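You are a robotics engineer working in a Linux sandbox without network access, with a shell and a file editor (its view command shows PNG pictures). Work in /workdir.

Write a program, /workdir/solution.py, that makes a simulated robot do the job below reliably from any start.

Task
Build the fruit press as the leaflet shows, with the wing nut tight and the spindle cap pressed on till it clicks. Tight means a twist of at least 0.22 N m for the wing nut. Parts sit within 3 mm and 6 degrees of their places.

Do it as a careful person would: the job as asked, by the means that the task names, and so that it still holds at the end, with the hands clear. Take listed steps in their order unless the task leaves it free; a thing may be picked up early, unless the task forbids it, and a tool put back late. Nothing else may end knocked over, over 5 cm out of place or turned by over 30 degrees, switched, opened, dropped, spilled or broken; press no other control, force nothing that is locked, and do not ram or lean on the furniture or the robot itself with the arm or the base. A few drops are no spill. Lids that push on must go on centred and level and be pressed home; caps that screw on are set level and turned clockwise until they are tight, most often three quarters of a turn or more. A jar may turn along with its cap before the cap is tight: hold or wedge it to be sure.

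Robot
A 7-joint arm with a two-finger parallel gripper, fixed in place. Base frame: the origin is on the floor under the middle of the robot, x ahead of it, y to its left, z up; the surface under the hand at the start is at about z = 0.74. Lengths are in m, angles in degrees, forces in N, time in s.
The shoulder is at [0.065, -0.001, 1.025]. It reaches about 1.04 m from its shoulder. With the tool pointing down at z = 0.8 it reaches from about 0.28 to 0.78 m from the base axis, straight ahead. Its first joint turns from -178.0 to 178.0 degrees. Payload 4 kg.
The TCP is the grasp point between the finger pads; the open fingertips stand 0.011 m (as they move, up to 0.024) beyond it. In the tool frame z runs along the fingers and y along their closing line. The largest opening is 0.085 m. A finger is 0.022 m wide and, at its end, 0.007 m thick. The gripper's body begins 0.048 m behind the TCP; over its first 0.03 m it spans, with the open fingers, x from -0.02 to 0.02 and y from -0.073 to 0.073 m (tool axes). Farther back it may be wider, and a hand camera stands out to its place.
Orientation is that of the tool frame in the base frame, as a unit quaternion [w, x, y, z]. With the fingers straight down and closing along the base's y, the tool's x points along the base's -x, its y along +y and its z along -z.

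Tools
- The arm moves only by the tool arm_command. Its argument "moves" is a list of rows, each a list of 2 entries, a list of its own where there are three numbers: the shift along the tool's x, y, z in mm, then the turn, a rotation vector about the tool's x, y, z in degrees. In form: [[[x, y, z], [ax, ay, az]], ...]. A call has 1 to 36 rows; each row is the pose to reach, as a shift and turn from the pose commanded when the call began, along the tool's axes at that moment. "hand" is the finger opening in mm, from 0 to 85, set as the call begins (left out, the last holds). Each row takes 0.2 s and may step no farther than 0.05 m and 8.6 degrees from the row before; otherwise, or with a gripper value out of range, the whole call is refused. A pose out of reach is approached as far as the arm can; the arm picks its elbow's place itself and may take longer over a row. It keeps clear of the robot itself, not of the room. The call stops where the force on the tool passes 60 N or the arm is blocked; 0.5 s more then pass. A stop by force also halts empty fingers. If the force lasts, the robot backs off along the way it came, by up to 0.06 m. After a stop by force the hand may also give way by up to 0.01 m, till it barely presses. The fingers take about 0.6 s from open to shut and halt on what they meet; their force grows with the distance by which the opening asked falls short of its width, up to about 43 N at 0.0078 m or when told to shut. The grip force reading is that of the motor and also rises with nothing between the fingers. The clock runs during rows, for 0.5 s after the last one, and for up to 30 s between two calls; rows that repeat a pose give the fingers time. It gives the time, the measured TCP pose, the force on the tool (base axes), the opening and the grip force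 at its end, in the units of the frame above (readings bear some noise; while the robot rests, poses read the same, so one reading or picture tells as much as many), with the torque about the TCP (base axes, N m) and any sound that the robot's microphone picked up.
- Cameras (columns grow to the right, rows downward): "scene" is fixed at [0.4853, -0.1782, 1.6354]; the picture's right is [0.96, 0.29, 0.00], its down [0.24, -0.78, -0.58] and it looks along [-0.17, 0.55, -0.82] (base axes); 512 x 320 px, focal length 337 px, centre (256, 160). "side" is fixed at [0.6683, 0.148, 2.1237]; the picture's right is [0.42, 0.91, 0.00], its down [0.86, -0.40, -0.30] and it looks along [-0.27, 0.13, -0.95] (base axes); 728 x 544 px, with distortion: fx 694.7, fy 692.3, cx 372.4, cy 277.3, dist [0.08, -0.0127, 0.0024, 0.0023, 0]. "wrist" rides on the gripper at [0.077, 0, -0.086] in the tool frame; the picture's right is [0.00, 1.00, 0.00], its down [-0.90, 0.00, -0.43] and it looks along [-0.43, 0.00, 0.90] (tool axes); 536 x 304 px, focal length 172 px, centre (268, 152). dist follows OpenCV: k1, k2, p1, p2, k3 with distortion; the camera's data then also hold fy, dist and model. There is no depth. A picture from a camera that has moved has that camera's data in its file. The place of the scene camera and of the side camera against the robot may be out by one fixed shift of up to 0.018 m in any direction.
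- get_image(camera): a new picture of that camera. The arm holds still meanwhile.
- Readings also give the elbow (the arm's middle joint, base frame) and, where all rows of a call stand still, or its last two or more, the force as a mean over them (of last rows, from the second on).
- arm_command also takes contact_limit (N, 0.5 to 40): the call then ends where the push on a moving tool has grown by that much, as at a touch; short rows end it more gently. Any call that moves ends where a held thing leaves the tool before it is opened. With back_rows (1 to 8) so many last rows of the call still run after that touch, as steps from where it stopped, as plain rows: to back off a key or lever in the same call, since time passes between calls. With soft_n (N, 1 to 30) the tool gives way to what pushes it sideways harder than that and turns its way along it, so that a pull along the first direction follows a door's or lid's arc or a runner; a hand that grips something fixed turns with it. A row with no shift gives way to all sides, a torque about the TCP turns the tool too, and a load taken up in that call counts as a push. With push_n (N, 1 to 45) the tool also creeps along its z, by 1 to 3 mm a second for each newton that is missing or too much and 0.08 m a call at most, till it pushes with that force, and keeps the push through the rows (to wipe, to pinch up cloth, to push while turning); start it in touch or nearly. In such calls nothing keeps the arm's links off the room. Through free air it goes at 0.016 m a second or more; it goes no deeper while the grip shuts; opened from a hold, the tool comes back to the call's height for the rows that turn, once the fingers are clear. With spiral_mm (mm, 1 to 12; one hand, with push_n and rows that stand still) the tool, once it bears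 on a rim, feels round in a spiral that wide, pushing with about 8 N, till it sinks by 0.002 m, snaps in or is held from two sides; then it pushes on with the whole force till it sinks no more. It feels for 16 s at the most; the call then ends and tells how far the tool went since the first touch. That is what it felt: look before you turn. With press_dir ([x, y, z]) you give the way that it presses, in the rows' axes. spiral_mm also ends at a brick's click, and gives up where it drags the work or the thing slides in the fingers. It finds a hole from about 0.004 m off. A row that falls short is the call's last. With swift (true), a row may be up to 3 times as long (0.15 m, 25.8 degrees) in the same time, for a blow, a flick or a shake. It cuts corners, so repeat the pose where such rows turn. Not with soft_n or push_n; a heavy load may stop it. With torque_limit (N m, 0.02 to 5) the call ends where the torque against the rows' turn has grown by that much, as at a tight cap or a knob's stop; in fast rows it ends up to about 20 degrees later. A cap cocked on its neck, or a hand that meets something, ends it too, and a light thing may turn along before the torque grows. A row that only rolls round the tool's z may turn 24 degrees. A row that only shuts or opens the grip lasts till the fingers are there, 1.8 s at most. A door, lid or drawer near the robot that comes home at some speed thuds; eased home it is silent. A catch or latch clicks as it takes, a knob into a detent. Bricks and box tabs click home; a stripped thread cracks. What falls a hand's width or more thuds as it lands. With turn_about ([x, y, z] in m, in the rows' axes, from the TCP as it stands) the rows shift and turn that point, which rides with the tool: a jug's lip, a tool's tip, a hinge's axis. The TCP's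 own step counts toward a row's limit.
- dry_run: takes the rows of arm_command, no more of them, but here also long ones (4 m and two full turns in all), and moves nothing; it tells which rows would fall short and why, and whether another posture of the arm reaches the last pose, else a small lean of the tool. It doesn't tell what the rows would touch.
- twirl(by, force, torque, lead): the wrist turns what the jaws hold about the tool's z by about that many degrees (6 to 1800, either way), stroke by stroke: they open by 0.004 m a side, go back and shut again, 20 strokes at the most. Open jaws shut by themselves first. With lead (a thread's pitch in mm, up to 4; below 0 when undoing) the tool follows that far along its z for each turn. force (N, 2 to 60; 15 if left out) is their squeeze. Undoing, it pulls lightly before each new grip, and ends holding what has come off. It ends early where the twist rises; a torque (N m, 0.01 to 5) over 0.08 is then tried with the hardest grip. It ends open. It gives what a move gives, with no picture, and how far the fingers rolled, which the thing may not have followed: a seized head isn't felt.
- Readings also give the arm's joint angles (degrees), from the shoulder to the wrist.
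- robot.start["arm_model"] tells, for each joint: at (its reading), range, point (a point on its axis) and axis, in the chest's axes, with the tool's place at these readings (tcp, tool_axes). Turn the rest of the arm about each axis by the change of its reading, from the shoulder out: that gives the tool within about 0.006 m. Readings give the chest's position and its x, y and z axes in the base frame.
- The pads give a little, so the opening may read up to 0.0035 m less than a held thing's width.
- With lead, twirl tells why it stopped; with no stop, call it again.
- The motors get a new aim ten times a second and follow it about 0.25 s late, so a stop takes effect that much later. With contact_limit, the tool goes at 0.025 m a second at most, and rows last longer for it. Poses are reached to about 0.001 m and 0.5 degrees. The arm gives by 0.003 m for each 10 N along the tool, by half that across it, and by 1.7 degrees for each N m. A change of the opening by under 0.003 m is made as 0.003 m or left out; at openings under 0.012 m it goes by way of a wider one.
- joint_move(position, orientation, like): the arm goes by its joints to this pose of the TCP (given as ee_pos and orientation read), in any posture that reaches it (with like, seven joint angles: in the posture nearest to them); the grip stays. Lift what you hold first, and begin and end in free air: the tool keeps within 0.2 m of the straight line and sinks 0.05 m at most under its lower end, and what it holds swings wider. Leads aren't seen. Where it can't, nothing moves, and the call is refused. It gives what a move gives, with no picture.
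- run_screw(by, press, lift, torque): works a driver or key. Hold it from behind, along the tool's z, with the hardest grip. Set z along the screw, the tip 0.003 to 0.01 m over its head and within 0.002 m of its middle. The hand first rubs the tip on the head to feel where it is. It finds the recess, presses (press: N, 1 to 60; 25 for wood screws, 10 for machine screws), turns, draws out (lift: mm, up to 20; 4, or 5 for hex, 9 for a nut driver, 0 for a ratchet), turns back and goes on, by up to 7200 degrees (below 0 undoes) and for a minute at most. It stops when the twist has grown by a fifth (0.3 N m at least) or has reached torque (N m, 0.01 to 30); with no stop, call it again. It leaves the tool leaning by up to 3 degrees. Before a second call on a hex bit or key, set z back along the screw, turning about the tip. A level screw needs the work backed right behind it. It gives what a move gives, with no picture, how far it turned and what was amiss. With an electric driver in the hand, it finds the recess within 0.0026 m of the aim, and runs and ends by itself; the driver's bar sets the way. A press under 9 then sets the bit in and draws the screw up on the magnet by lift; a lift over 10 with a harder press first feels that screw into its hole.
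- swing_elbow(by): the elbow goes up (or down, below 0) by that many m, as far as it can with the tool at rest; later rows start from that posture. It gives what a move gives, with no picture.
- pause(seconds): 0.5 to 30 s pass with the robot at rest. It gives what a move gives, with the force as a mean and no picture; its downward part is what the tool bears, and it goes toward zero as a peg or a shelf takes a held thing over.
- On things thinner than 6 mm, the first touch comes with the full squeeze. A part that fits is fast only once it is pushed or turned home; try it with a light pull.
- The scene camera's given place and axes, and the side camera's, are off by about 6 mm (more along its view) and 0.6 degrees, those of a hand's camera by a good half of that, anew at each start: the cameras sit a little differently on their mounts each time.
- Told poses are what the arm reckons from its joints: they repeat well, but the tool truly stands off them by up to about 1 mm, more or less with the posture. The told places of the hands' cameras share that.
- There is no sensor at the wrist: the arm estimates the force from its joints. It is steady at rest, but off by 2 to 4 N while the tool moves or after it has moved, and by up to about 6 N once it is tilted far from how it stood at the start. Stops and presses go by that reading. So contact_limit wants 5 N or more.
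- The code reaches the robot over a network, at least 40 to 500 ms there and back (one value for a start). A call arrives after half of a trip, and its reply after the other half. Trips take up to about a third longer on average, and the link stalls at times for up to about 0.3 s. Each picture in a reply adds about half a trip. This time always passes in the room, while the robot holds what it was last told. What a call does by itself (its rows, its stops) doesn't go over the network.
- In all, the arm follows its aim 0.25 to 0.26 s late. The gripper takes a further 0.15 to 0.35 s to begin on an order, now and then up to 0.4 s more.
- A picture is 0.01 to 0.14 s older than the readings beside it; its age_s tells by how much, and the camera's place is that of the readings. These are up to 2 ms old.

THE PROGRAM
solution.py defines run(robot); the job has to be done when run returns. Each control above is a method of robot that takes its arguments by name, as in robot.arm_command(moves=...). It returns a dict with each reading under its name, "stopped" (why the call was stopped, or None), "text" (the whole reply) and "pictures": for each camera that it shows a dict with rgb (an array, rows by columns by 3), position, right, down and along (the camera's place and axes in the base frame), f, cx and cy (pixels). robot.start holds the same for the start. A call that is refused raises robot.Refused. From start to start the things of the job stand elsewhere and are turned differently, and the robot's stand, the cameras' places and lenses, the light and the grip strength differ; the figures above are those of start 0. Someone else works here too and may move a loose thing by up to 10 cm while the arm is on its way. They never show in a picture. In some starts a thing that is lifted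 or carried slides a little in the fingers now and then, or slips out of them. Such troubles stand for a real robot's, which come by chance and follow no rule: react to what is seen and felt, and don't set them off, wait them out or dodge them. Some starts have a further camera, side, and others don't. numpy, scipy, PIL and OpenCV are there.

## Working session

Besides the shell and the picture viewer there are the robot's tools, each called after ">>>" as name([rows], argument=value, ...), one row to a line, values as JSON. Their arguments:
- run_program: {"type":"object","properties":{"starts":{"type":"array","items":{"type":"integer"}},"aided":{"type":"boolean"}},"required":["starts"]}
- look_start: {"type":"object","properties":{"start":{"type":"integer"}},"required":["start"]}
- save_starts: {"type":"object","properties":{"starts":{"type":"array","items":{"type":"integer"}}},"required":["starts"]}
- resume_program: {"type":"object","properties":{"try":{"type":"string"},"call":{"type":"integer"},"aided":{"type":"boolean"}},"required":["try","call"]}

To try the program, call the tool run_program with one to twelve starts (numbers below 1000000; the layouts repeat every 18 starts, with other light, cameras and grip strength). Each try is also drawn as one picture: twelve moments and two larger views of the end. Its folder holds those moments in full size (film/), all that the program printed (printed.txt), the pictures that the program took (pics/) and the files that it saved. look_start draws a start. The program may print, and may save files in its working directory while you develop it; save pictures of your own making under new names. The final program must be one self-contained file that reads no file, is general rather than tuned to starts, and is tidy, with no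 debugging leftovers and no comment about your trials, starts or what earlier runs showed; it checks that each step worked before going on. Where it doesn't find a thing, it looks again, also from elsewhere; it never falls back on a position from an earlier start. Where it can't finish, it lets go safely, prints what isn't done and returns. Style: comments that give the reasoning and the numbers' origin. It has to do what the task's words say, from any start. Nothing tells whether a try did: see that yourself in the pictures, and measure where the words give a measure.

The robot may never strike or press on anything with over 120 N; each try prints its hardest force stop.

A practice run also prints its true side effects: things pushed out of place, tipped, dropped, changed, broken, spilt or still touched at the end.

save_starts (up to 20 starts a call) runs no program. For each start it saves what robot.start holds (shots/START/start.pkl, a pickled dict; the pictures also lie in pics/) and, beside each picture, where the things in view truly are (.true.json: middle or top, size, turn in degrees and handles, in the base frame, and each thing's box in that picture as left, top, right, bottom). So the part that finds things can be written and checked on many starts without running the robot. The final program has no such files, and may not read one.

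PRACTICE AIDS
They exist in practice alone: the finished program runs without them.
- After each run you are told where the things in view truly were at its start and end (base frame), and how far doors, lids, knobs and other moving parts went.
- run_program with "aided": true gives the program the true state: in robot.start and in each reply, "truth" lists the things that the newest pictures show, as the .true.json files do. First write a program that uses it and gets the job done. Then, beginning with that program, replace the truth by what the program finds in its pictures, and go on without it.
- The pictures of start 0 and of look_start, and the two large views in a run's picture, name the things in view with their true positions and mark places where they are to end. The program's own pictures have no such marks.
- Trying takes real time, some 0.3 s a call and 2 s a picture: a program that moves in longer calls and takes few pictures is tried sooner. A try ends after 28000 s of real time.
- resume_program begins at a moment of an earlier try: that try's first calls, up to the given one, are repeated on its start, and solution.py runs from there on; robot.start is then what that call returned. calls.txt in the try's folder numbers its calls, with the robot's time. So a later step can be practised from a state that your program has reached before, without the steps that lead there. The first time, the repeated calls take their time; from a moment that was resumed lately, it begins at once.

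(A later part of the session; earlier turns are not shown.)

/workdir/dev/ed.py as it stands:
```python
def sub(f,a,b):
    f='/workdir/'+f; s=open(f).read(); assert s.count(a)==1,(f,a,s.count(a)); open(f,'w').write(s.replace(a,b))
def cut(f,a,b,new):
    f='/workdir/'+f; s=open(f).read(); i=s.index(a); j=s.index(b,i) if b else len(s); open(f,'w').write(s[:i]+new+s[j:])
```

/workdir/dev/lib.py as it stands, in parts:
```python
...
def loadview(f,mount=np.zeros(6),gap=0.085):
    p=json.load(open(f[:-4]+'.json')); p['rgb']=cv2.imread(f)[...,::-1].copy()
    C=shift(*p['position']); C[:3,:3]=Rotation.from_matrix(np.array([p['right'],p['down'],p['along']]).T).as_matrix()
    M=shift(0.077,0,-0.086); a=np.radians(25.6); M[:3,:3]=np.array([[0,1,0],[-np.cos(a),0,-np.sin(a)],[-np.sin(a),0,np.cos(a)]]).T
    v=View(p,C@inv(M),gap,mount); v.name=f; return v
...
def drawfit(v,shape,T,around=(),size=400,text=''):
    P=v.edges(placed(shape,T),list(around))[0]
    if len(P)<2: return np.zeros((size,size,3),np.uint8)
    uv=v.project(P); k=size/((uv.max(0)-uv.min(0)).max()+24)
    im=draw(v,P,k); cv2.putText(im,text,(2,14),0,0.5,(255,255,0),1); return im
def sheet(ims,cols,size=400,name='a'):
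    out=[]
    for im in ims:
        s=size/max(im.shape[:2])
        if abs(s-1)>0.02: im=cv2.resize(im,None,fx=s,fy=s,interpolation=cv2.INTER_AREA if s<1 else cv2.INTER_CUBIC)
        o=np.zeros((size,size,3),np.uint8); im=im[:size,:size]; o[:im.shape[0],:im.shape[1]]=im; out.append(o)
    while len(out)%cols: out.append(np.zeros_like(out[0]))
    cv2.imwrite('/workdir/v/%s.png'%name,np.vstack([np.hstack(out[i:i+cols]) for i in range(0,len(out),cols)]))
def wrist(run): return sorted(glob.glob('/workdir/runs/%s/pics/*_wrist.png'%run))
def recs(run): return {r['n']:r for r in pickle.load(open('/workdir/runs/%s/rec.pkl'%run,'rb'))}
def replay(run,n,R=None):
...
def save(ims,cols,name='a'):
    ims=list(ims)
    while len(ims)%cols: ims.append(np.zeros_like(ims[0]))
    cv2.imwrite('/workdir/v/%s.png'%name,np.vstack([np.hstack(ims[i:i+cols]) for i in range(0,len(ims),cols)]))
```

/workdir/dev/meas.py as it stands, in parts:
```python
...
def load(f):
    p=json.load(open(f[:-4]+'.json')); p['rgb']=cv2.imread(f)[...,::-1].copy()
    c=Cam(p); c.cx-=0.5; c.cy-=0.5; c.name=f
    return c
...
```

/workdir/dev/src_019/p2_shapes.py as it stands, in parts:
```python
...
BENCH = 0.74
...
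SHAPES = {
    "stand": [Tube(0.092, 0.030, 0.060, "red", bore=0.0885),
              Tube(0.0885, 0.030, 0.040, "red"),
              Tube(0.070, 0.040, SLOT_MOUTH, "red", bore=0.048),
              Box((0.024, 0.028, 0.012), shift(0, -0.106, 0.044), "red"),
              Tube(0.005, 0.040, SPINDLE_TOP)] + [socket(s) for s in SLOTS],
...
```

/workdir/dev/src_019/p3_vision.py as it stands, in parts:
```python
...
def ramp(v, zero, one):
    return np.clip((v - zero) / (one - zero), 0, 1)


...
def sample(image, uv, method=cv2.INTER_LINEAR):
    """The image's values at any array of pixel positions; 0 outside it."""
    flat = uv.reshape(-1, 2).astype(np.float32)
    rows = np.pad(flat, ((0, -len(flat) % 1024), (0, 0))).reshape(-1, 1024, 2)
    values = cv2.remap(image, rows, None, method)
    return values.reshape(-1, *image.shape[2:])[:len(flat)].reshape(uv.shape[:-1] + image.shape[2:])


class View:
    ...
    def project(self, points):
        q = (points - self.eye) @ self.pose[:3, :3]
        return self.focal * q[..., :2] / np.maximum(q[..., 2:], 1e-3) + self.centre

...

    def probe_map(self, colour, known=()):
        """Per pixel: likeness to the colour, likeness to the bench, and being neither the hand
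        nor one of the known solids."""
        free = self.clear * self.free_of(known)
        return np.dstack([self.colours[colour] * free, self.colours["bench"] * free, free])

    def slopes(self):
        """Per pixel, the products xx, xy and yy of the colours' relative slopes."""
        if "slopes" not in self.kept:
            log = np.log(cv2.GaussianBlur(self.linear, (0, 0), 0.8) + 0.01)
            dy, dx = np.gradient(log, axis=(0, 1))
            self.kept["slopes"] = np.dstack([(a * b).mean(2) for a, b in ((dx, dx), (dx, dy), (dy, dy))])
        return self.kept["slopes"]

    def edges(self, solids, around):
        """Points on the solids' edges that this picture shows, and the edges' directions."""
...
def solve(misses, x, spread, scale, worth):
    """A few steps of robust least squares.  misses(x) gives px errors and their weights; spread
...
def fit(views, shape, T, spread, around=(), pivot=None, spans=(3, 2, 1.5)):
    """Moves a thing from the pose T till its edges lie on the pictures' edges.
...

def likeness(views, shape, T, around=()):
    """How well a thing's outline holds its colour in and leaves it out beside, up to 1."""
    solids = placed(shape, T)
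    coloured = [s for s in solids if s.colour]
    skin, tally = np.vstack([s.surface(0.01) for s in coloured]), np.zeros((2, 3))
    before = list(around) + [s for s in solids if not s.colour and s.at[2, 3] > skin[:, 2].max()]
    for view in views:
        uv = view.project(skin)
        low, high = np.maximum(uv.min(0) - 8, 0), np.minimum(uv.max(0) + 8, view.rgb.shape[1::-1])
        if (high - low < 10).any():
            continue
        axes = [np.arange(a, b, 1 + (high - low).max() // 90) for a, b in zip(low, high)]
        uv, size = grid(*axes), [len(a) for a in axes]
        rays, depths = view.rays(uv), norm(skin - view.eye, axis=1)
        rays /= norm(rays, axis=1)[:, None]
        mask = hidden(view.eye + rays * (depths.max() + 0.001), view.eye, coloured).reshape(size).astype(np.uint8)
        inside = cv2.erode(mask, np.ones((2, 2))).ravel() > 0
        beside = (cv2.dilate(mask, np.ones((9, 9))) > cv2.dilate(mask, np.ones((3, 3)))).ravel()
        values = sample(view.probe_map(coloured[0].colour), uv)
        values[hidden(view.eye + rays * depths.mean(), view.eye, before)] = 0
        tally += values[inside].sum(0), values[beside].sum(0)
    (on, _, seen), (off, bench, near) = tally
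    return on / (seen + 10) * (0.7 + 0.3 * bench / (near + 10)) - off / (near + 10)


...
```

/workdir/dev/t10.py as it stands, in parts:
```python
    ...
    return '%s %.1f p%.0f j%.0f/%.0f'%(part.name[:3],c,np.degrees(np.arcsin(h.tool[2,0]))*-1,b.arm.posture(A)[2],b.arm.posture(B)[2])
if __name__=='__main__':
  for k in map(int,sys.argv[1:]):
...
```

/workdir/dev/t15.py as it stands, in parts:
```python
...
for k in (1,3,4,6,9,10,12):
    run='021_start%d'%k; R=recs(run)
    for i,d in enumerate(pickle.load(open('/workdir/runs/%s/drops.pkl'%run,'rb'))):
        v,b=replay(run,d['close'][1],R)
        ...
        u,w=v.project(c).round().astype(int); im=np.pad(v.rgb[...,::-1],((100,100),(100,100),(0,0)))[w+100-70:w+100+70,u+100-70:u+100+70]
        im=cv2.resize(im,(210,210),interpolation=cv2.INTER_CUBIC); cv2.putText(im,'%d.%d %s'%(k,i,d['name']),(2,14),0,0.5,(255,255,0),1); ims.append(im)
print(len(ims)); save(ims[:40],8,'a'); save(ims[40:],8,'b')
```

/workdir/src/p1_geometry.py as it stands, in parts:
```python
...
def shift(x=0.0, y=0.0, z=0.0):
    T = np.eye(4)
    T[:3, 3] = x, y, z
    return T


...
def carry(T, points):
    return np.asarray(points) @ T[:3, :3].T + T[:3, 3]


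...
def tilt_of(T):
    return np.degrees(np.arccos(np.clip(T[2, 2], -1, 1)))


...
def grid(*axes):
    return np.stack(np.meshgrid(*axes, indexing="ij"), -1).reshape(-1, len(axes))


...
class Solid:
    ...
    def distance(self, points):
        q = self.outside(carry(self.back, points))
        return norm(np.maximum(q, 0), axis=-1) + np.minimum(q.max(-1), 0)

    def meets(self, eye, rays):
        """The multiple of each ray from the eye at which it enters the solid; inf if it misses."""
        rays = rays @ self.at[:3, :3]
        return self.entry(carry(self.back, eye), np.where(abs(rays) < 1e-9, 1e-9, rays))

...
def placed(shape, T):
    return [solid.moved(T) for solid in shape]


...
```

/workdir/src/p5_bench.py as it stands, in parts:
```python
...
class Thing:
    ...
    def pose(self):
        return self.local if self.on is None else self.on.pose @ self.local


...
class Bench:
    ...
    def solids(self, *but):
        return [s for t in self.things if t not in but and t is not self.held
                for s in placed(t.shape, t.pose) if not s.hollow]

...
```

View /workdir/v/a.png

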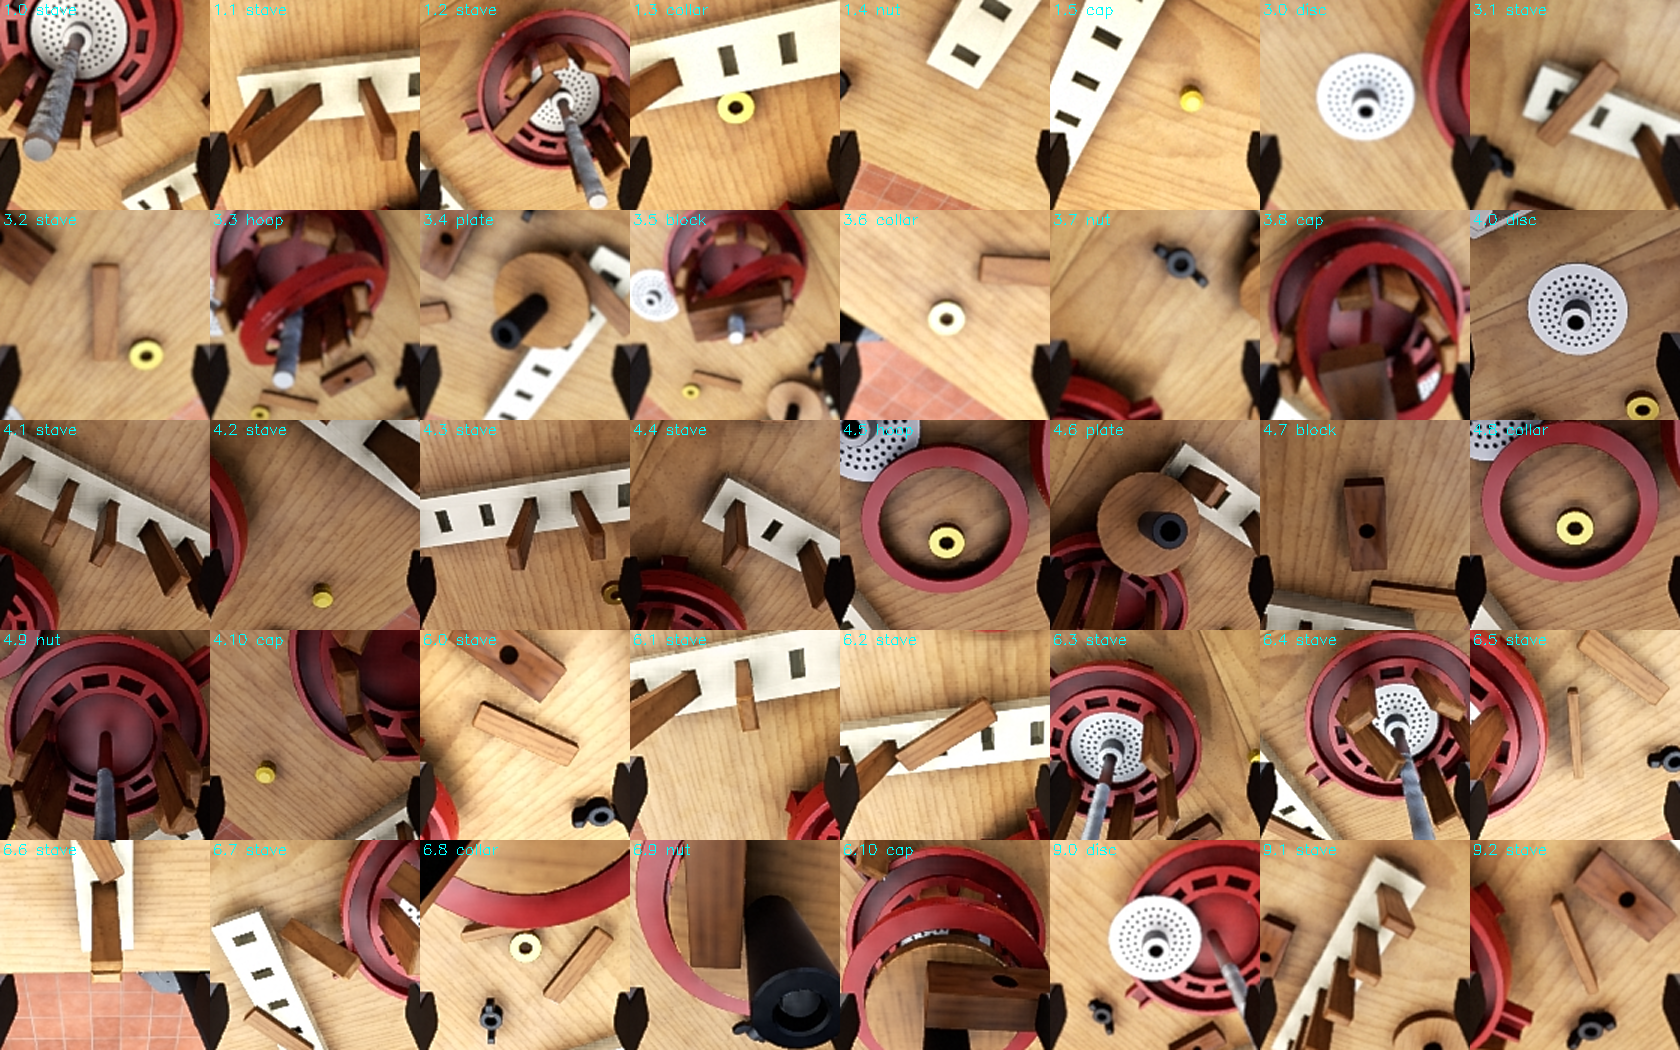

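View /workdir/v/b.png

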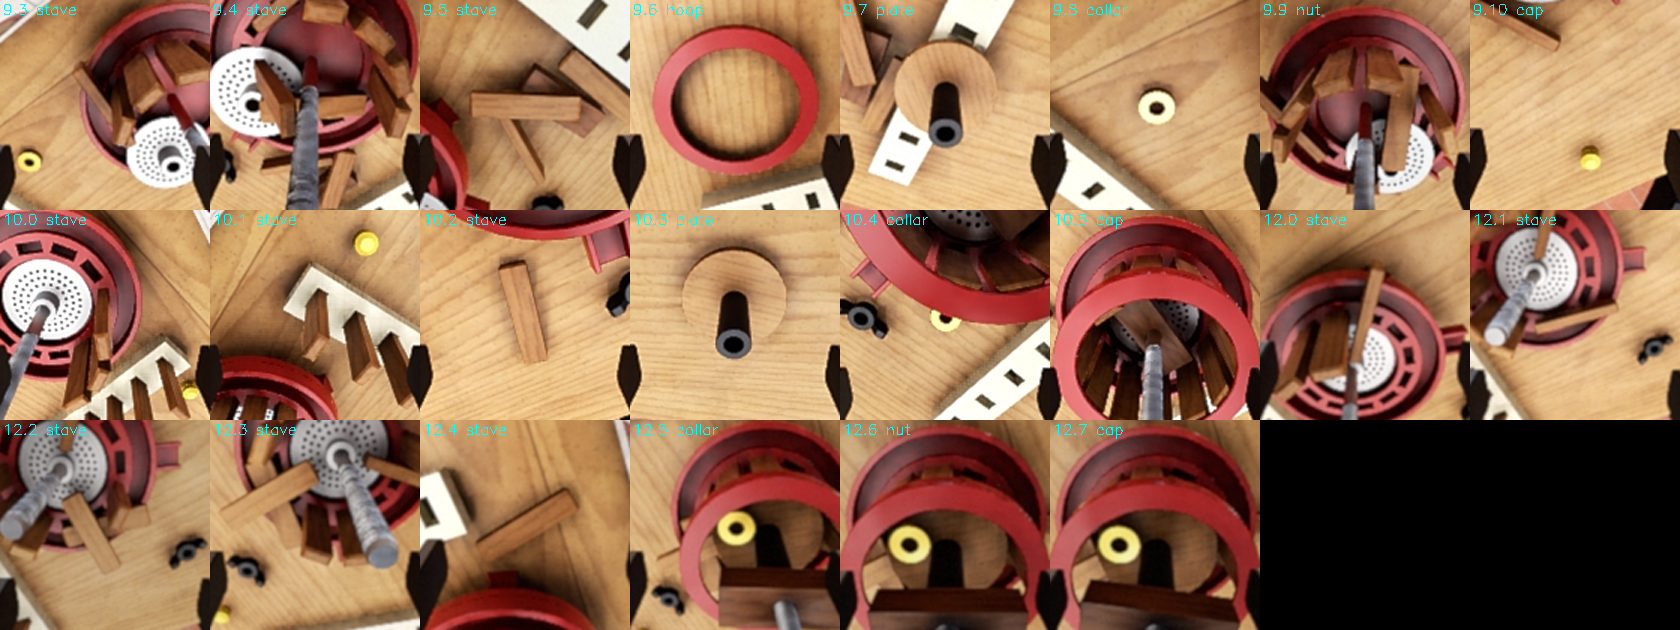

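```bash
cd /workdir/dev; cat > p.py <<'EOF'
from ed import *
f='src/p3_vision.py'
sub(f,'''    def probe_map(self, colour''','''    def depth_of(self, solids):
        """Per pixel, how far along the camera's axis the first of the solids is; 10 m for none."""
        depth, size = np.full(self.rgb.shape[:2], 10, np.float32), self.rgb.shape[1::-1]
        for solid in solids:
            uv = self.project(grid(*zip(solid.low, solid.high)))
            (left, top), (right, bottom) = (np.clip(a, 0, size).astype(int) for a in (uv.min(0), uv.max(0) + 1))
            patch = depth[top:bottom, left:right].T
            rays = self.rays(grid(np.arange(left, right), np.arange(top, bottom)))
            np.minimum(patch, solid.meets(self.eye, rays).reshape(patch.shape), out=patch)
        return depth

    def probe_map(self, colour''')
sub(f,'''def likeness(views''','''class Evidence:
    """Where in a box of space the pictures show a colour that no known thing accounts for."""

    def __init__(self, views, colour, known, low, high, cell):
        axes = [np.arange(a, b, cell, dtype=np.float32) for a, b in zip(low, high)]
        self.low, self.cell, self.cells = np.array(low), cell, grid(*axes)
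        votes, witnesses, square = np.zeros(len(self.cells)), np.full(len(self.cells), 1.0), np.ones((3, 3))
        for view in views:
            depth, alike = view.depth_of(known), view.depth_of([s for s in known if s.colour == colour])
            new = cv2.erode(((alike > depth) | (alike == 10)).astype(np.float32), np.ones((5, 5)))
            colours = view.colours[colour]
            vote = colours * new - 1.5 * (1 - cv2.dilate(colours, square))
            vote, depth = sample(np.dstack([vote, cv2.erode(depth, square) * view.clear]), view.project(self.cells), cv2.INTER_NEAREST).T
            seen = (self.cells - view.eye) @ view.pose[:3, 2] < depth
            votes, witnesses = votes + vote * seen, witnesses + seen
        self.colour = np.clip(votes / witnesses * 1.25, -1, 1).reshape([len(a) for a in axes])
        self.taken = np.broadcast_to(axes[2] < BENCH - 0.001, self.colour.shape).copy()
        for solid in known:
            box = tuple(slice(*np.searchsorted(a, (b, c))) for a, b, c in zip(axes, solid.low, solid.high))
            self.taken[box] |= solid.distance(self.cells.reshape(*self.taken.shape, 3)[box]) < -0.001

    def at(self, values, poses, points):
        """Per pose, the mean of the values at the points."""
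        places = points @ poses[:, :3, :3].transpose(0, 2, 1) + poses[:, None, :3, 3]
        index = np.rint((places - self.low) / self.cell).astype(int)
        return values.ravel()[np.ravel_multi_index(np.moveaxis(index, -1, 0), values.shape, mode="clip")].mean(1)

    def poses(self, shape, count):
        """The poses in which a shape best fills the coloured space, without more of it all round
        and without reaching into other things.  Random poses are improved step by step."""
        rng, coloured = np.random.default_rng(0), [s for s in shape if s.colour]
        space = rng.uniform(np.min([s.low for s in shape], 0) - 0.01, np.max([s.high for s in shape], 0) + 0.01, (20000, 3))
        away = np.min([s.distance(space) for s in coloured], 0)
        inside, beside = space[away < -0.001][:60], space[abs(away - 0.006) < 0.002][:60]
        body = space[np.min([s.distance(space) for s in shape], 0) < 0][:40]
        middle, excess = inside.mean(0), np.maximum(self.colour, 0)
        size = norm(inside - middle, axis=1).max()

        def score(poses):
            return self.at(self.colour, poses, inside) - 0.7 * self.at(excess, poses, beside) - 2 * self.at(self.taken, poses, body)

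        seeds = self.cells[((self.colour > 0.3) & ~self.taken).ravel()]
        if not len(seeds):
            return []
        poses = np.tile(np.eye(4), (40000, 1, 1))
        poses[:, :3, :3] = Rotation.random(len(poses), rng).as_matrix()
        poses[:, :3, 3] = rng.choice(seeds, len(poses)) - (poses[:, :3, :3] @ rng.choice(inside, len(poses))[..., None])[..., 0]
        poses = poses[np.argsort(-score(poses))[:300]]
        for step in np.geomspace(0.15 * size + 0.002, 0.001, 14):
            moves = np.tile(np.eye(4), (len(poses), 24, 1, 1))
            turns = rng.normal(0, 1, (len(poses), 23, 3)) * step / np.maximum((inside - middle).std(0) @ (1 - np.eye(3)), 0.01)
            moves[:, 1:, :3, :3] = Rotation.from_rotvec(turns.reshape(-1, 3)).as_matrix().reshape(len(poses), -1, 3, 3)
            moves[:, 1:, :3, 3] = rng.normal(0, step / 2, turns.shape)
            tried = poses[:, None] @ shift(*middle) @ moves @ shift(*-middle)
            scores = score(tried.reshape(-1, 4, 4)).reshape(len(poses), -1)
            poses, scores = tried[np.arange(len(poses)), scores.argmax(1)], scores.max(1)
        found = []
        for T in poses[np.argsort(-scores)[:(scores > 0).sum()]]:
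            # Poses count as one if they cover the same space.
            if len(found) < count and all(np.min([s.distance(carry(inv(P) @ T, body)) for s in shape], 0).max() > 0.003 for P in found):
                found.append(T)
        return found


def likeness(views''')
EOF
python3 p.py; cat > t16.py <<'EOF'
from lib import *
# free search on the practice drops
def cen(name,T): return carry(T,(0,0,max(s.high[2] for s in SHAPES[name])/2))
def judge(views,name,T,known):
    shape=SHAPES[name]
    T,share=fit(views,shape,T,(0.003,)*3+(8,8,8),known,pivot=shift(*cen(name,T)),spans=(3,3,2,1.5))
    return T,share,likeness(views,shape,T,known)
ims=[]
for k in map(int,sys.argv[2:]):
    run='021_start%d'%k; R=recs(run); extra=[]
    for i,d in enumerate(pickle.load(open('/workdir/runs/%s/drops.pkl'%run,'rb'))):
        t0=time.time(); name=d['name']; shape=SHAPES[name]; col=[s.colour for s in shape if s.colour][0]
        vs=[replay(run,n,R) for n in d[sys.argv[1]]]; b=vs[0][1]; vs=[v[0] for v in vs]
        known=b.solids()+extra; p=d['hint'][:3,3]
        if sys.argv[1]=='wide': E=Evidence(vs,col,known,(p[0]-.22,p[1]-.22,BENCH-.006),(p[0]+.22,p[1]+.22,.98),0.004)
        else:
            p=d['truth']['centre'] if d['truth'] else p; E=Evidence(vs,col,known,(p[0]-.1,p[1]-.1,BENCH-.006),(p[0]+.1,p[1]+.1,.98),0.002)
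        t1=time.time(); C=E.poses(shape,8); t2=time.time()
        J=sorted([judge(vs,name,T,known)+(j,) for j,T in enumerate(C)],key=lambda x:-x[1]-x[2])
        tr=d['truth']
        if not J: print(k,i,name,'none',tr and tr['centre']); continue
        T=J[0][0]; c=cen(name,T)
        print(k,i,name.ljust(6),'%.1f %.1f %.1f'%(t1-t0,t2-t1,time.time()-t2),' '.join('%d:%.2f/%.2f'%(j,a,l) for _,a,l,j in J[:3]),np.round(c,3),round(tilt_of(T)),(np.round(1e3*(c-tr['centre'])).astype(int).tolist(),tr['tilt']) if tr else '')
        if J[0][1]+J[0][2]>0.8: extra+=[s for s in placed(shape,T) if not s.hollow]
        v=max(vs,key=lambda v:len(v.edges(placed(shape,T),known)[0])); ims.append(drawfit(v,shape,T,known,size=210,text='%d.%d %s'%(k,i,name)))
sheet(ims,8,210,'a')
EOF
time python3 t16.py wide 1 3 4 6
```

```text
1 0 stave  0.5 0.8 0.6 1:0.29/0.29 4:0.29/0.16 2:0.26/0.00 [0.223 0.412 0.98 ] 50 ([-186, -43, 151], 0)
1 1 stave  0.4 0.7 0.7 6:0.56/0.36 5:0.44/0.29 1:0.48/0.22 [-0.045  0.713  0.918] 67 
1 2 stave  0.4 0.7 0.6 1:0.47/0.47 0:0.43/0.35 2:0.32/0.26 [0.411 0.454 0.842] 4 ([50, -86, 42], 79)
1 3 collar 0.4 0.7 0.5 3:0.29/0.26 1:0.27/0.28 5:0.28/0.22 [0.228 0.678 0.776] 102 ([52, 98, 31], 0)
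1 4 nut    0.3 0.7 0.6 3:0.13/0.03 6:0.14/0.01 5:0.13/0.02 [0.243 0.165 0.832] 71 
1 5 cap    0.4 0.7 0.4 1:0.83/0.91 3:0.81/0.90 4:0.77/0.89 [0.671 0.31  0.747] 176 
3 0 disc   0.4 0.7 0.9 2:0.33/0.61 5:0.28/0.61 1:0.30/0.51 [0.31  0.422 0.768] 42 ([8, -18, 16], 0)
3 1 stave  0.4 0.7 0.7 2:0.26/0.20 4:0.15/0.20 3:0.23/0.11 [0.514 0.552 0.764] 104 ([-126, 291, -3], 90)
3 2 stave  0.4 0.7 0.5 6:0.33/0.34 2:0.31/0.33 4:0.42/0.19 [0.476 0.452 0.758] 105 ([49, 165, 13], 90)
3 3 hoop   0.4 0.7 0.6 0:0.47/0.42 4:0.39/0.35 7:0.50/0.00 [0.438 0.509 0.852] 49 ([0, 1, -1], 48)
3 4 plate  0.4 0.7 0.8 7:0.76/0.84 1:0.75/0.84 4:0.75/0.84 [0.564 0.28  0.799] 24 ([1, 0, 0], 24)
3 5 block  0.4 0.8 0.5 0:0.29/0.19 7:0.32/0.10 2:0.19/0.19 [0.347 0.704 1.006] 91 ([-72, 181, 89], 7)
3 6 collar 0.3 0.7 0.6 2:0.32/0.22 4:0.16/0.38 6:0.31/0.23 [0.559 0.207 0.781] 124 ([209, -44, 36], 0)
3 7 nut    0.4 0.8 0.7 0:0.46/0.69 1:0.47/0.68 6:0.46/0.65 [0.604 0.374 0.752] 6 
3 8 cap    0.4 0.7 0.6 3:0.38/0.56 4:0.32/0.58 0:0.32/0.57 [0.419 0.524 0.958] 133 
4 0 disc   0.5 0.7 1.0 1:0.50/0.57 7:0.48/0.57 6:0.52/0.52 [0.399 0.659 0.777] 33 ([7, 6, 25], 0)
4 1 stave  0.4 0.8 0.8 1:0.49/0.29 3:0.47/0.27 7:0.41/0.32 [0.557 0.487 0.75 ] 92 ([13, 203, -44], 4)
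4 2 stave  0.4 0.8 0.6 0:0.49/0.26 1:0.50/0.17 2:0.43/0.06 [0.716 0.29  0.753] 81 
4 3 stave  0.4 0.7 0.5 4:0.78/0.81 2:0.73/0.77 7:0.43/0.64 [0.159 0.777 0.948] 97 ([-4, 185, 155], 9)
4 4 stave  0.4 0.7 0.6 7:0.40/0.31 3:0.41/0.09 1:0.25/0.08 [0.554 0.473 0.758] 91 ([-47, 127, -35], 0)
4 5 hoop   0.5 0.8 1.0 0:0.64/0.59 3:0.64/0.59 2:0.45/0.61 [0.335 0.566 0.753] 1 ([-1, 0, 3], 1)
4 6 plate  0.4 0.8 0.8 7:0.79/0.86 0:0.79/0.85 3:0.78/0.85 [0.582 0.38  0.823] 26 ([0, 0, 1], 27)
4 7 block  0.4 0.7 0.6 6:0.26/0.26 4:0.32/0.16 1:0.29/0.09 [0.777 0.363 0.895] 27 ([198, 223, 145], 0)
4 8 collar 0.4 0.7 0.5 3:0.89/0.84 2:0.80/0.82 5:0.67/0.84 [0.32  0.556 0.745] 179 ([0, 0, 0], 0)
4 9 nut    0.4 0.8 0.9 1:0.41/0.60 0:0.41/0.52 2:0.42/0.48 [0.466 0.455 0.943] 2 
4 10 cap    0.4 0.7 0.5 4:0.90/0.94 5:0.90/0.93 6:0.74/0.94 [0.345 0.31  0.747] 179 
6 0 stave  0.4 0.7 0.5 3:0.21/0.46 2:0.28/0.38 0:0.38/0.12 [0.603 0.467 0.965] 100 ([184, 62, 220], 90)
6 1 stave  0.4 0.8 0.5 3:0.48/0.40 0:0.41/0.30 2:0.34/0.23 [-0.053  0.707  0.921] 110 
6 2 stave  0.4 0.8 0.6 5:0.52/0.53 3:0.49/0.49 0:0.42/0.46 [0.086 0.56  0.804] 166 ([-36, -58, 37], 90)
6 3 stave  0.4 0.8 0.7 6:0.76/0.53 2:0.61/0.48 0:0.54/0.47 [0.371 0.603 0.83 ] 180 ([0, -1, 1], 0)
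6 4 stave  0.4 0.7 0.8 7:0.80/0.54 3:0.60/0.45 2:0.55/0.42 [0.34  0.589 0.832] 147 ([0, 0, -1], 33)
6 5 stave  0.4 0.7 0.5 3:0.68/0.35 2:0.23/0.35 5:0.26/0.32 [0.512 0.292 0.938] 123 ([166, -143, 187], 90)
6 6 stave  0.4 0.7 0.5 2:0.42/0.07 1:0.31/0.15 3:0.24/0.17 [-0.065  0.37   0.949] 60 ([-131, -171, 156], 0)
6 7 stave  0.4 0.7 0.5 1:0.58/0.57 0:0.71/-0.11 3:0.28/0.29 [0.253 0.635 0.778] 38 ([1, -3, -3], 42)
6 8 collar 0.3 0.6 0.6 6:0.37/0.27 1:0.50/0.07 3:0.23/0.32 [0.569 0.553 0.822] 79 ([206, 133, 77], 180)
6 9 nut    0.4 0.7 0.7 5:0.31/0.57 3:0.33/0.50 7:0.29/0.51 [0.339 0.551 0.905] 24 
6 10 cap    0.4 0.7 0.5 1:0.71/0.74 2:0.48/0.72 0:0.43/0.72 [0.363 0.552 0.9  ] 2 
real	1m5.825s
user	1m14.686s
sys	0m4.283s
```

```bash
cd /workdir/dev; cat > t17.py <<'EOF'
from lib import *
ims=[]
for k,i in ((3,2),(6,0),(10,2),(12,4),(6,5),(9,2),(12,3),(6,2)):
    run='021_start%d'%k; R=recs(run); d=pickle.load(open('/workdir/runs/%s/drops.pkl'%run,'rb'))[i]
    row=[]
    for n in d['wide'][::2]:
        v,b=replay(run,n,R); u,w=v.project(np.array(d['truth']['centre'])).round().astype(int)
        log=np.log(cv2.GaussianBlur(v.rgb.astype(np.float32),(0,0),1.0)+8)
        t=np.stack([log[...,0]-log[...,1],log[...,1]-log[...,2],log[...,1]],-1)
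        o=(abs(t-(0.29,0.6,5.0))<(0.17,0.3,0.8)).all(-1); t=t-np.median(t[o],0)
        sl=v.slopes(); e=np.sqrt(sl[...,0]+sl[...,2])
        g=lambda a:np.dstack([np.clip(a,0,255).astype(np.uint8)]*3)
        for im in (v.rgb[...,::-1],g(128+900*t[...,0]),g(128+900*(t[...,0]-0.5*t[...,1])),g(128+500*t[...,1]),g(e*1500)):
            im=np.pad(im,((100,100),(100,100),(0,0)))[w+100-55:w+100+55,u+100-55:u+100+55]
            ims.append(cv2.resize(im,(165,165),interpolation=cv2.INTER_CUBIC))
save(ims,10)
EOF
python3 t17.py
```

```text
(no output)
```

View /workdir/v/a.png

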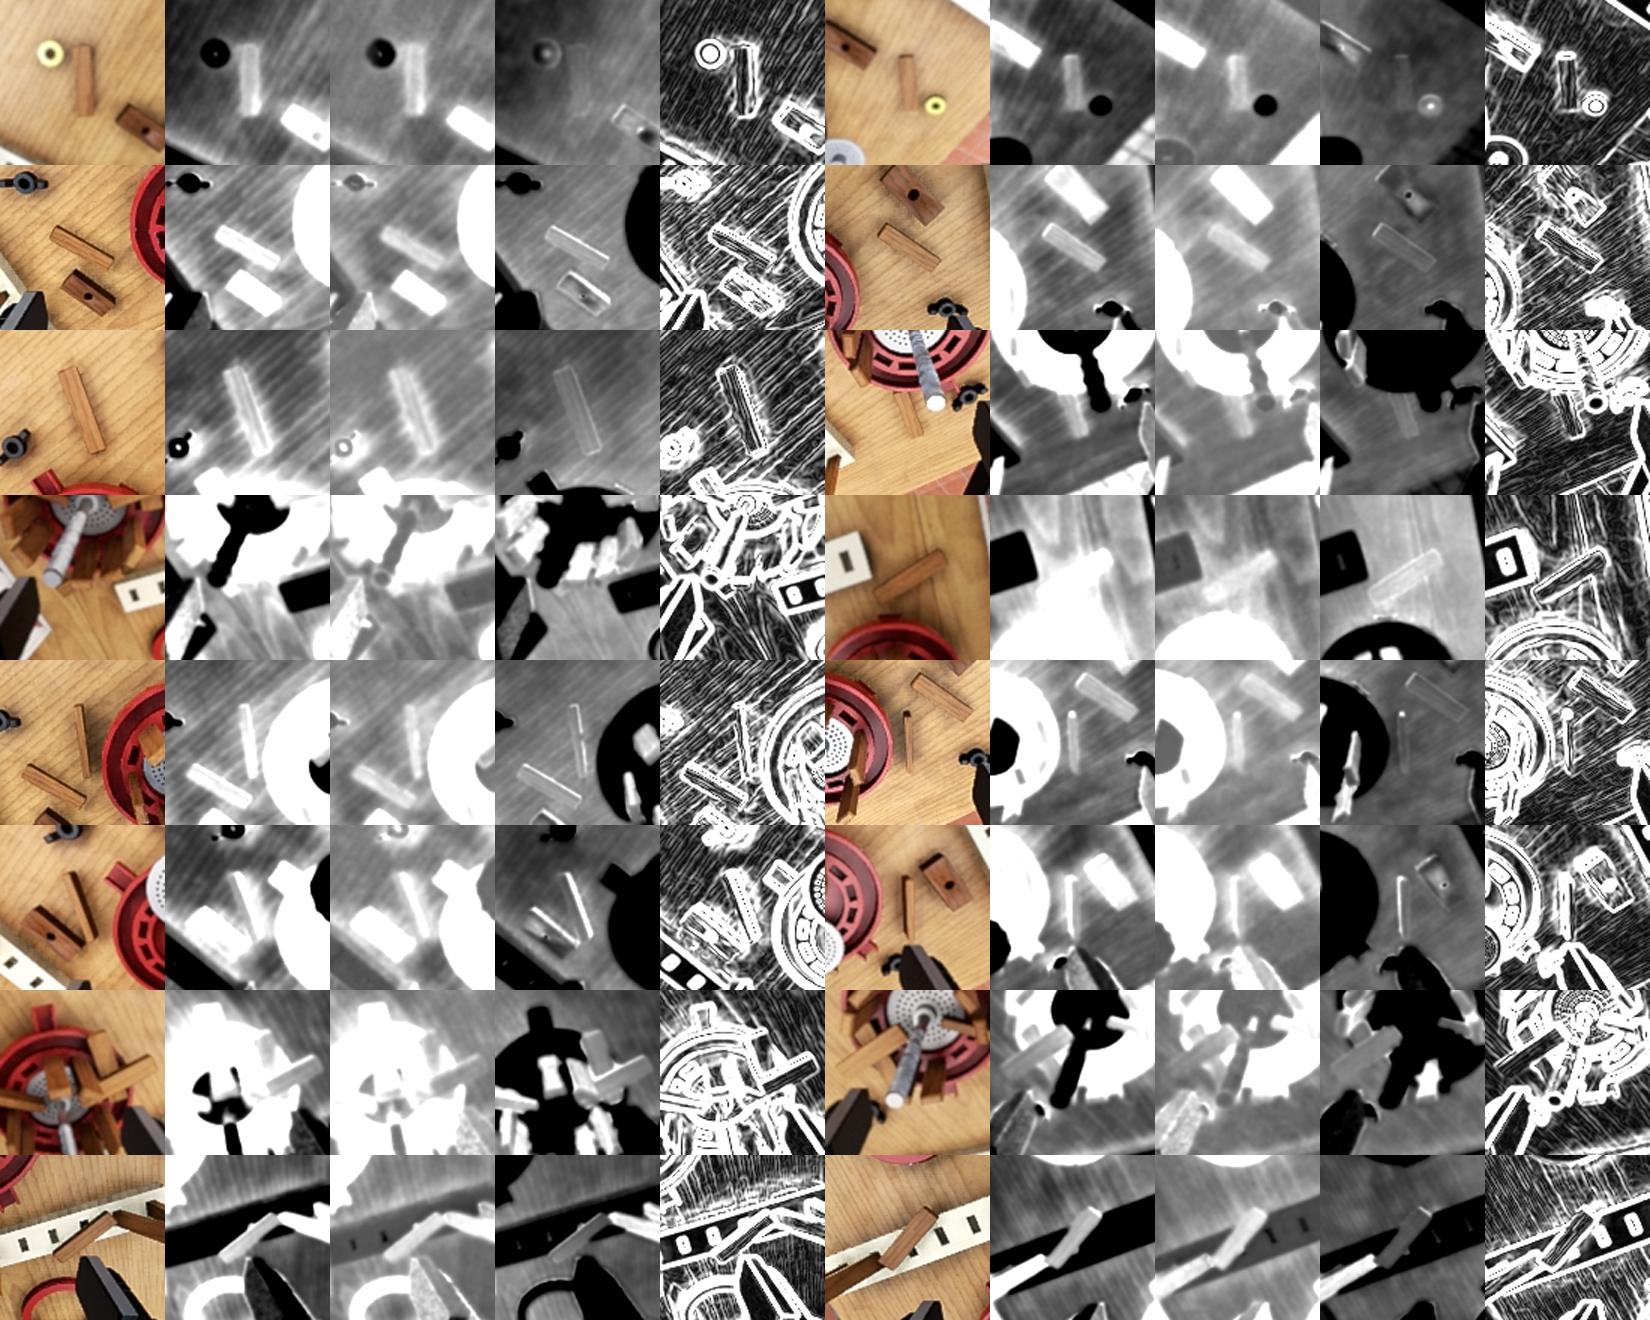

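```bash
cd /workdir/dev; cat > t18.py <<'EOF'
from lib import *
def tones(rgb):
    log = np.log(cv2.GaussianBlur(rgb.astype(np.float32), (0, 0), 0.6) + 8)
    t = np.stack([log[..., 0] - log[..., 1], log[..., 1] - log[..., 2], log[..., 1]], -1)
    o = (abs(t - (0.29, 0.6, 5.0)) < (0.17, 0.3, 0.8)).all(-1)
    return t-np.median(t[o],0)
def wood2(rgb):
    red,yellow,light=np.moveaxis(tones(rgb),-1,0)
    warm=cv2.GaussianBlur(red-0.4*yellow,(0,0),0.8)
    timber=ramp(red,-0.14,-0.08)*ramp(yellow-0.2*red,-0.28,-0.18)*ramp(red-yellow,0.6,0.45)*ramp(light,-2.6,-2.2)
    w=timber*ramp(warm,0.22,0.12); usual=0*warm
    for _ in range(3):
        usual=cv2.blur(warm*w,(31,31))/(cv2.blur(w,(31,31))+0.02); w=timber*ramp(warm-usual,0.04,0.01)
    return timber*ramp(warm-usual,0.01,0.05),timber
if __name__=='__main__':
  ims=[]; g=lambda a:np.dstack([np.clip(255*a,0,255).astype(np.uint8)]*3)
  for k,i in ((3,2),(6,0),(12,4),(12,3),(6,2)):
    run='021_start%d'%k; R=recs(run); d=pickle.load(open('/workdir/runs/%s/drops.pkl'%run,'rb'))[i]
    v,b=replay(run,d['wide'][2],R); w,t=wood2(v.rgb); ims+=[a[:230] for a in (v.rgb[...,::-1],g(t),g(w))]
  v=loadview(wrist('021_start8')[3]); w,t=wood2(v.rgb); ims+=[a[:230] for a in (v.rgb[...,::-1],g(v.colours['wood']),g(w))]
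  save(ims,3)
EOF
python3 t18.py
```

```text
(no output)
```

View /workdir/v/a.png

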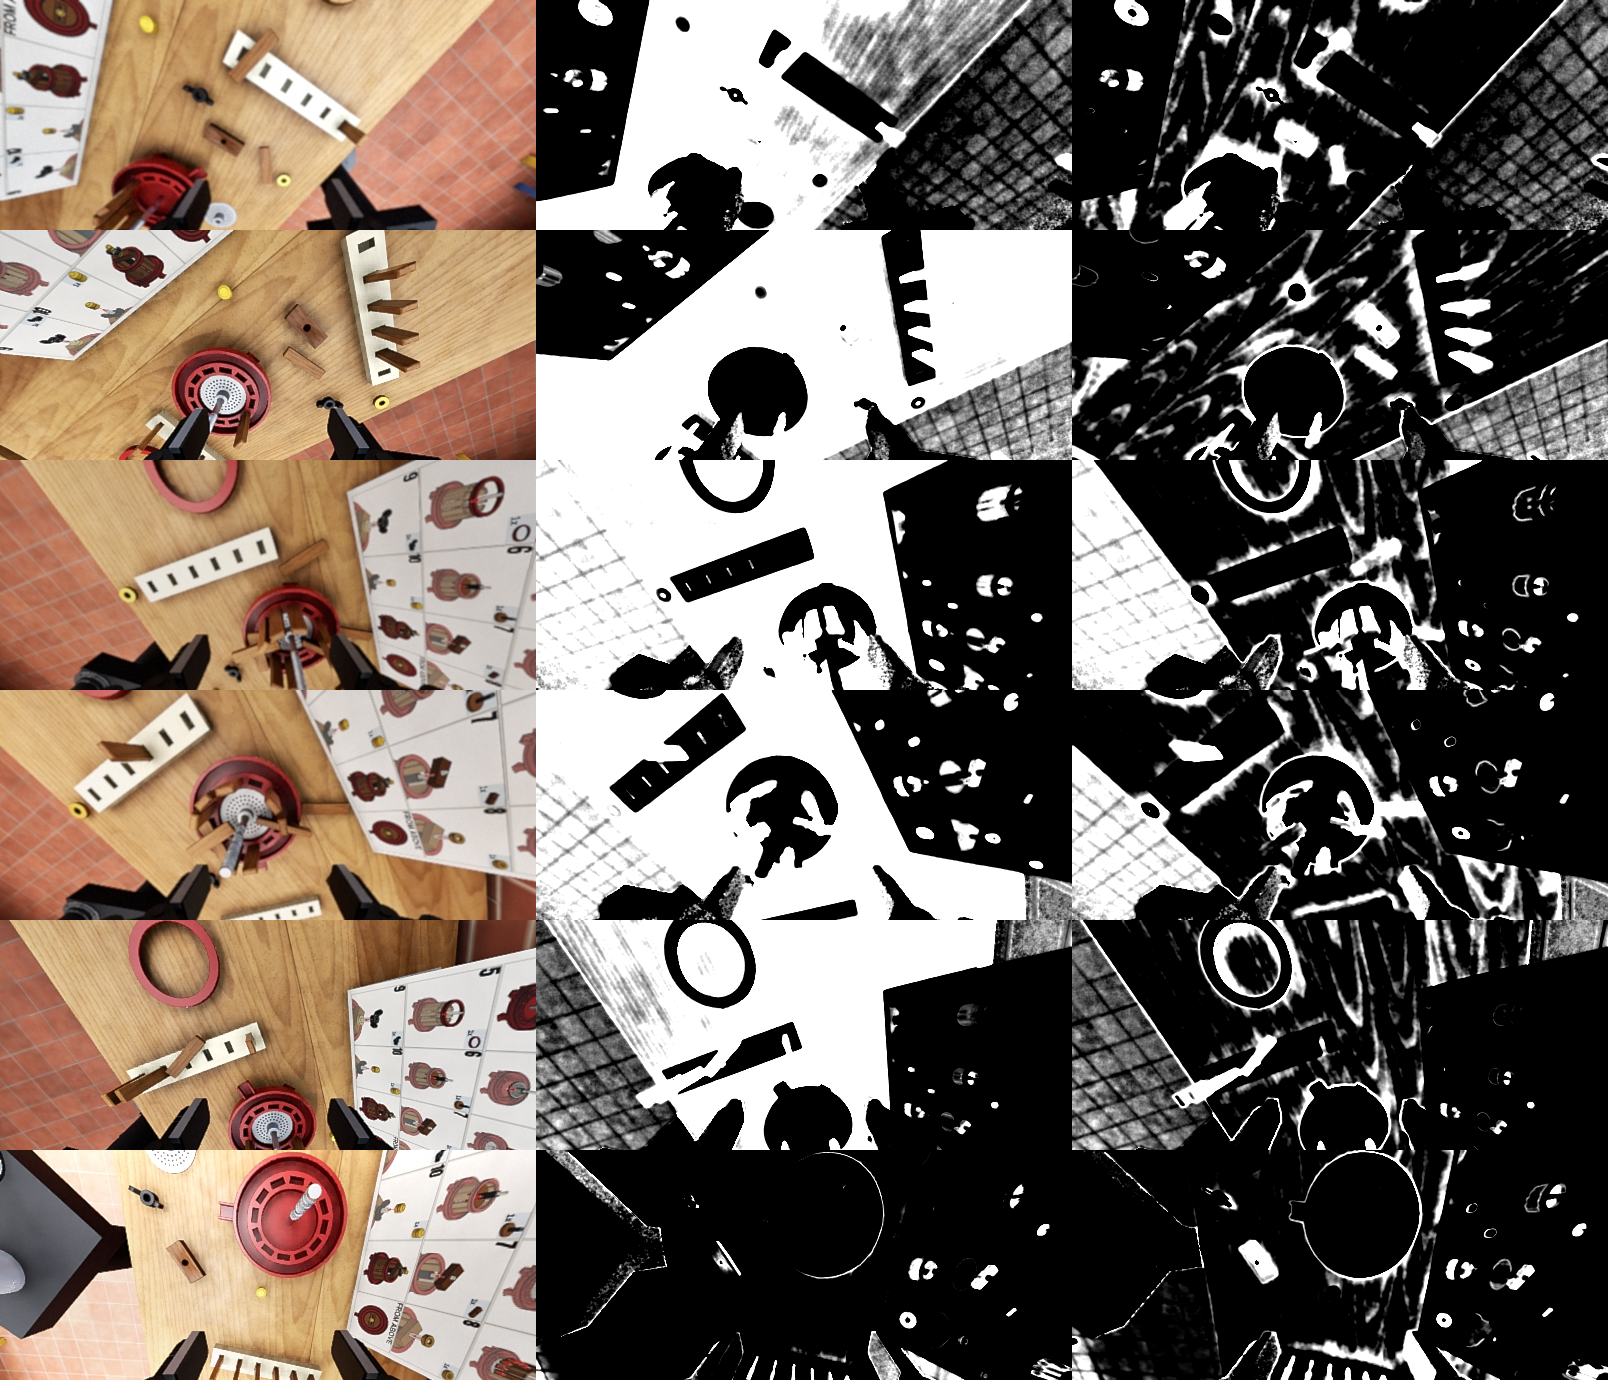

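```bash
cd /workdir/dev; cat > t19.py <<'EOF'
from lib import *
from t18 import tones
N=[];P=[]
for k,i in ((3,2),(6,0),(10,2),(12,4),(6,5),(9,2),(3,1),(6,2)):
    run='021_start%d'%k; R=recs(run); d=pickle.load(open('/workdir/runs/%s/drops.pkl'%run,'rb'))[i]; c=np.array(d['truth']['centre'])
    ps=[];ns=[]
    for n in d['wide']+d['close']:
        v,b=replay(run,n,R); t=cv2.GaussianBlur(tones(v.rgb),(0,0),0.8); known=b.solids()
        free=cv2.erode((v.depth_of(known)==10)*v.clear,np.ones((5,5)))
        uv=grid(np.arange(536),np.arange(304)); r=v.rays(uv); g=v.eye+r*((BENCH-v.eye[2])/r[:,2])[:,None]
        dist=norm(g[:,:2]-c[:2],axis=1).reshape(536,304).T
        ok=(free>0)*(dist<0.16)*(abs(t[...,0])<0.25)*(abs(t[...,1])<0.25)*(t[...,1]-t[...,0]>-0.22)
        w=(ok*(dist>0.05)).astype(np.float32); dev=t-cv2.blur(t*w[...,None],(41,41))/(cv2.blur(w,(41,41))[...,None]+1e-3)
        ns.append(dev[w>0][::5]); u,x=v.project(c+[0,0,0.005]).round().astype(int)
        if free[x,u] and cv2.blur(w,(41,41))[x,u]>0.1: ps.append(dev[x-1:x+2,u-1:u+2].reshape(-1,3).mean(0))
    ns=np.vstack(ns); N.append(ns); P+=ps; print(k,i,np.round(np.median(ps,0),3) if ps else '',np.round(ns.std(0),3))
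N=np.vstack(N); P=np.array(P); N=N[(abs(N)<(0.1,0.12,0.5)).all(1)]; S=np.cov(N.T); mu=np.median(P,0); w=np.linalg.solve(S,mu); w/=w[0]
print(mu,w,'sep',mu@w,np.sqrt(w@S@w),np.percentile(P@w,[5,25,50]))
for w in ([1,-.4,0],[1,0,0],[1,-.6,0.05],[1,-.3,.1]):
    w=np.array(w); print(w,mu@w,np.sqrt(w@S@w),np.percentile(P@w,[5,25,50]))
EOF
python3 t19.py
```

```text
3 2 [ 0.088  0.03  -0.143] [0.022 0.02  0.089]
6 0 [ 0.082  0.026 -0.158] [0.026 0.022 0.107]
10 2 [ 0.094  0.039 -0.16 ] [0.025 0.02  0.09 ]
12 4 [ 0.141  0.077 -0.237] [0.028 0.024 0.117]
6 5 [ 0.079 -0.022 -0.302] [0.027 0.022 0.095]
9 2 [ 0.104  0.001 -0.335] [0.03  0.023 0.111]
3 1  [0.025 0.02  0.089]
6 2  [0.025 0.023 0.102]
[ 0.0921  0.0263 -0.1847] [ 1.     -0.3197  0.1544] sep 0.055143246284979824 0.010572915035138256 [0.0436 0.0493 0.0545]
[ 1.  -0.4  0. ] 0.081548423320055 0.01934164582809851 [0.0676 0.076  0.084 ]
[1 0 0] 0.09206715226173401 0.023840817824667074 [0.0777 0.0816 0.0921]
[ 1.   -0.6   0.05] 0.06705343835055828 0.01472003834251706 [0.0552 0.062  0.0696]
[ 1.  -0.3  0.1] 0.0657068645581603 0.01336259977794114 [0.0554 0.06   0.0651]
```

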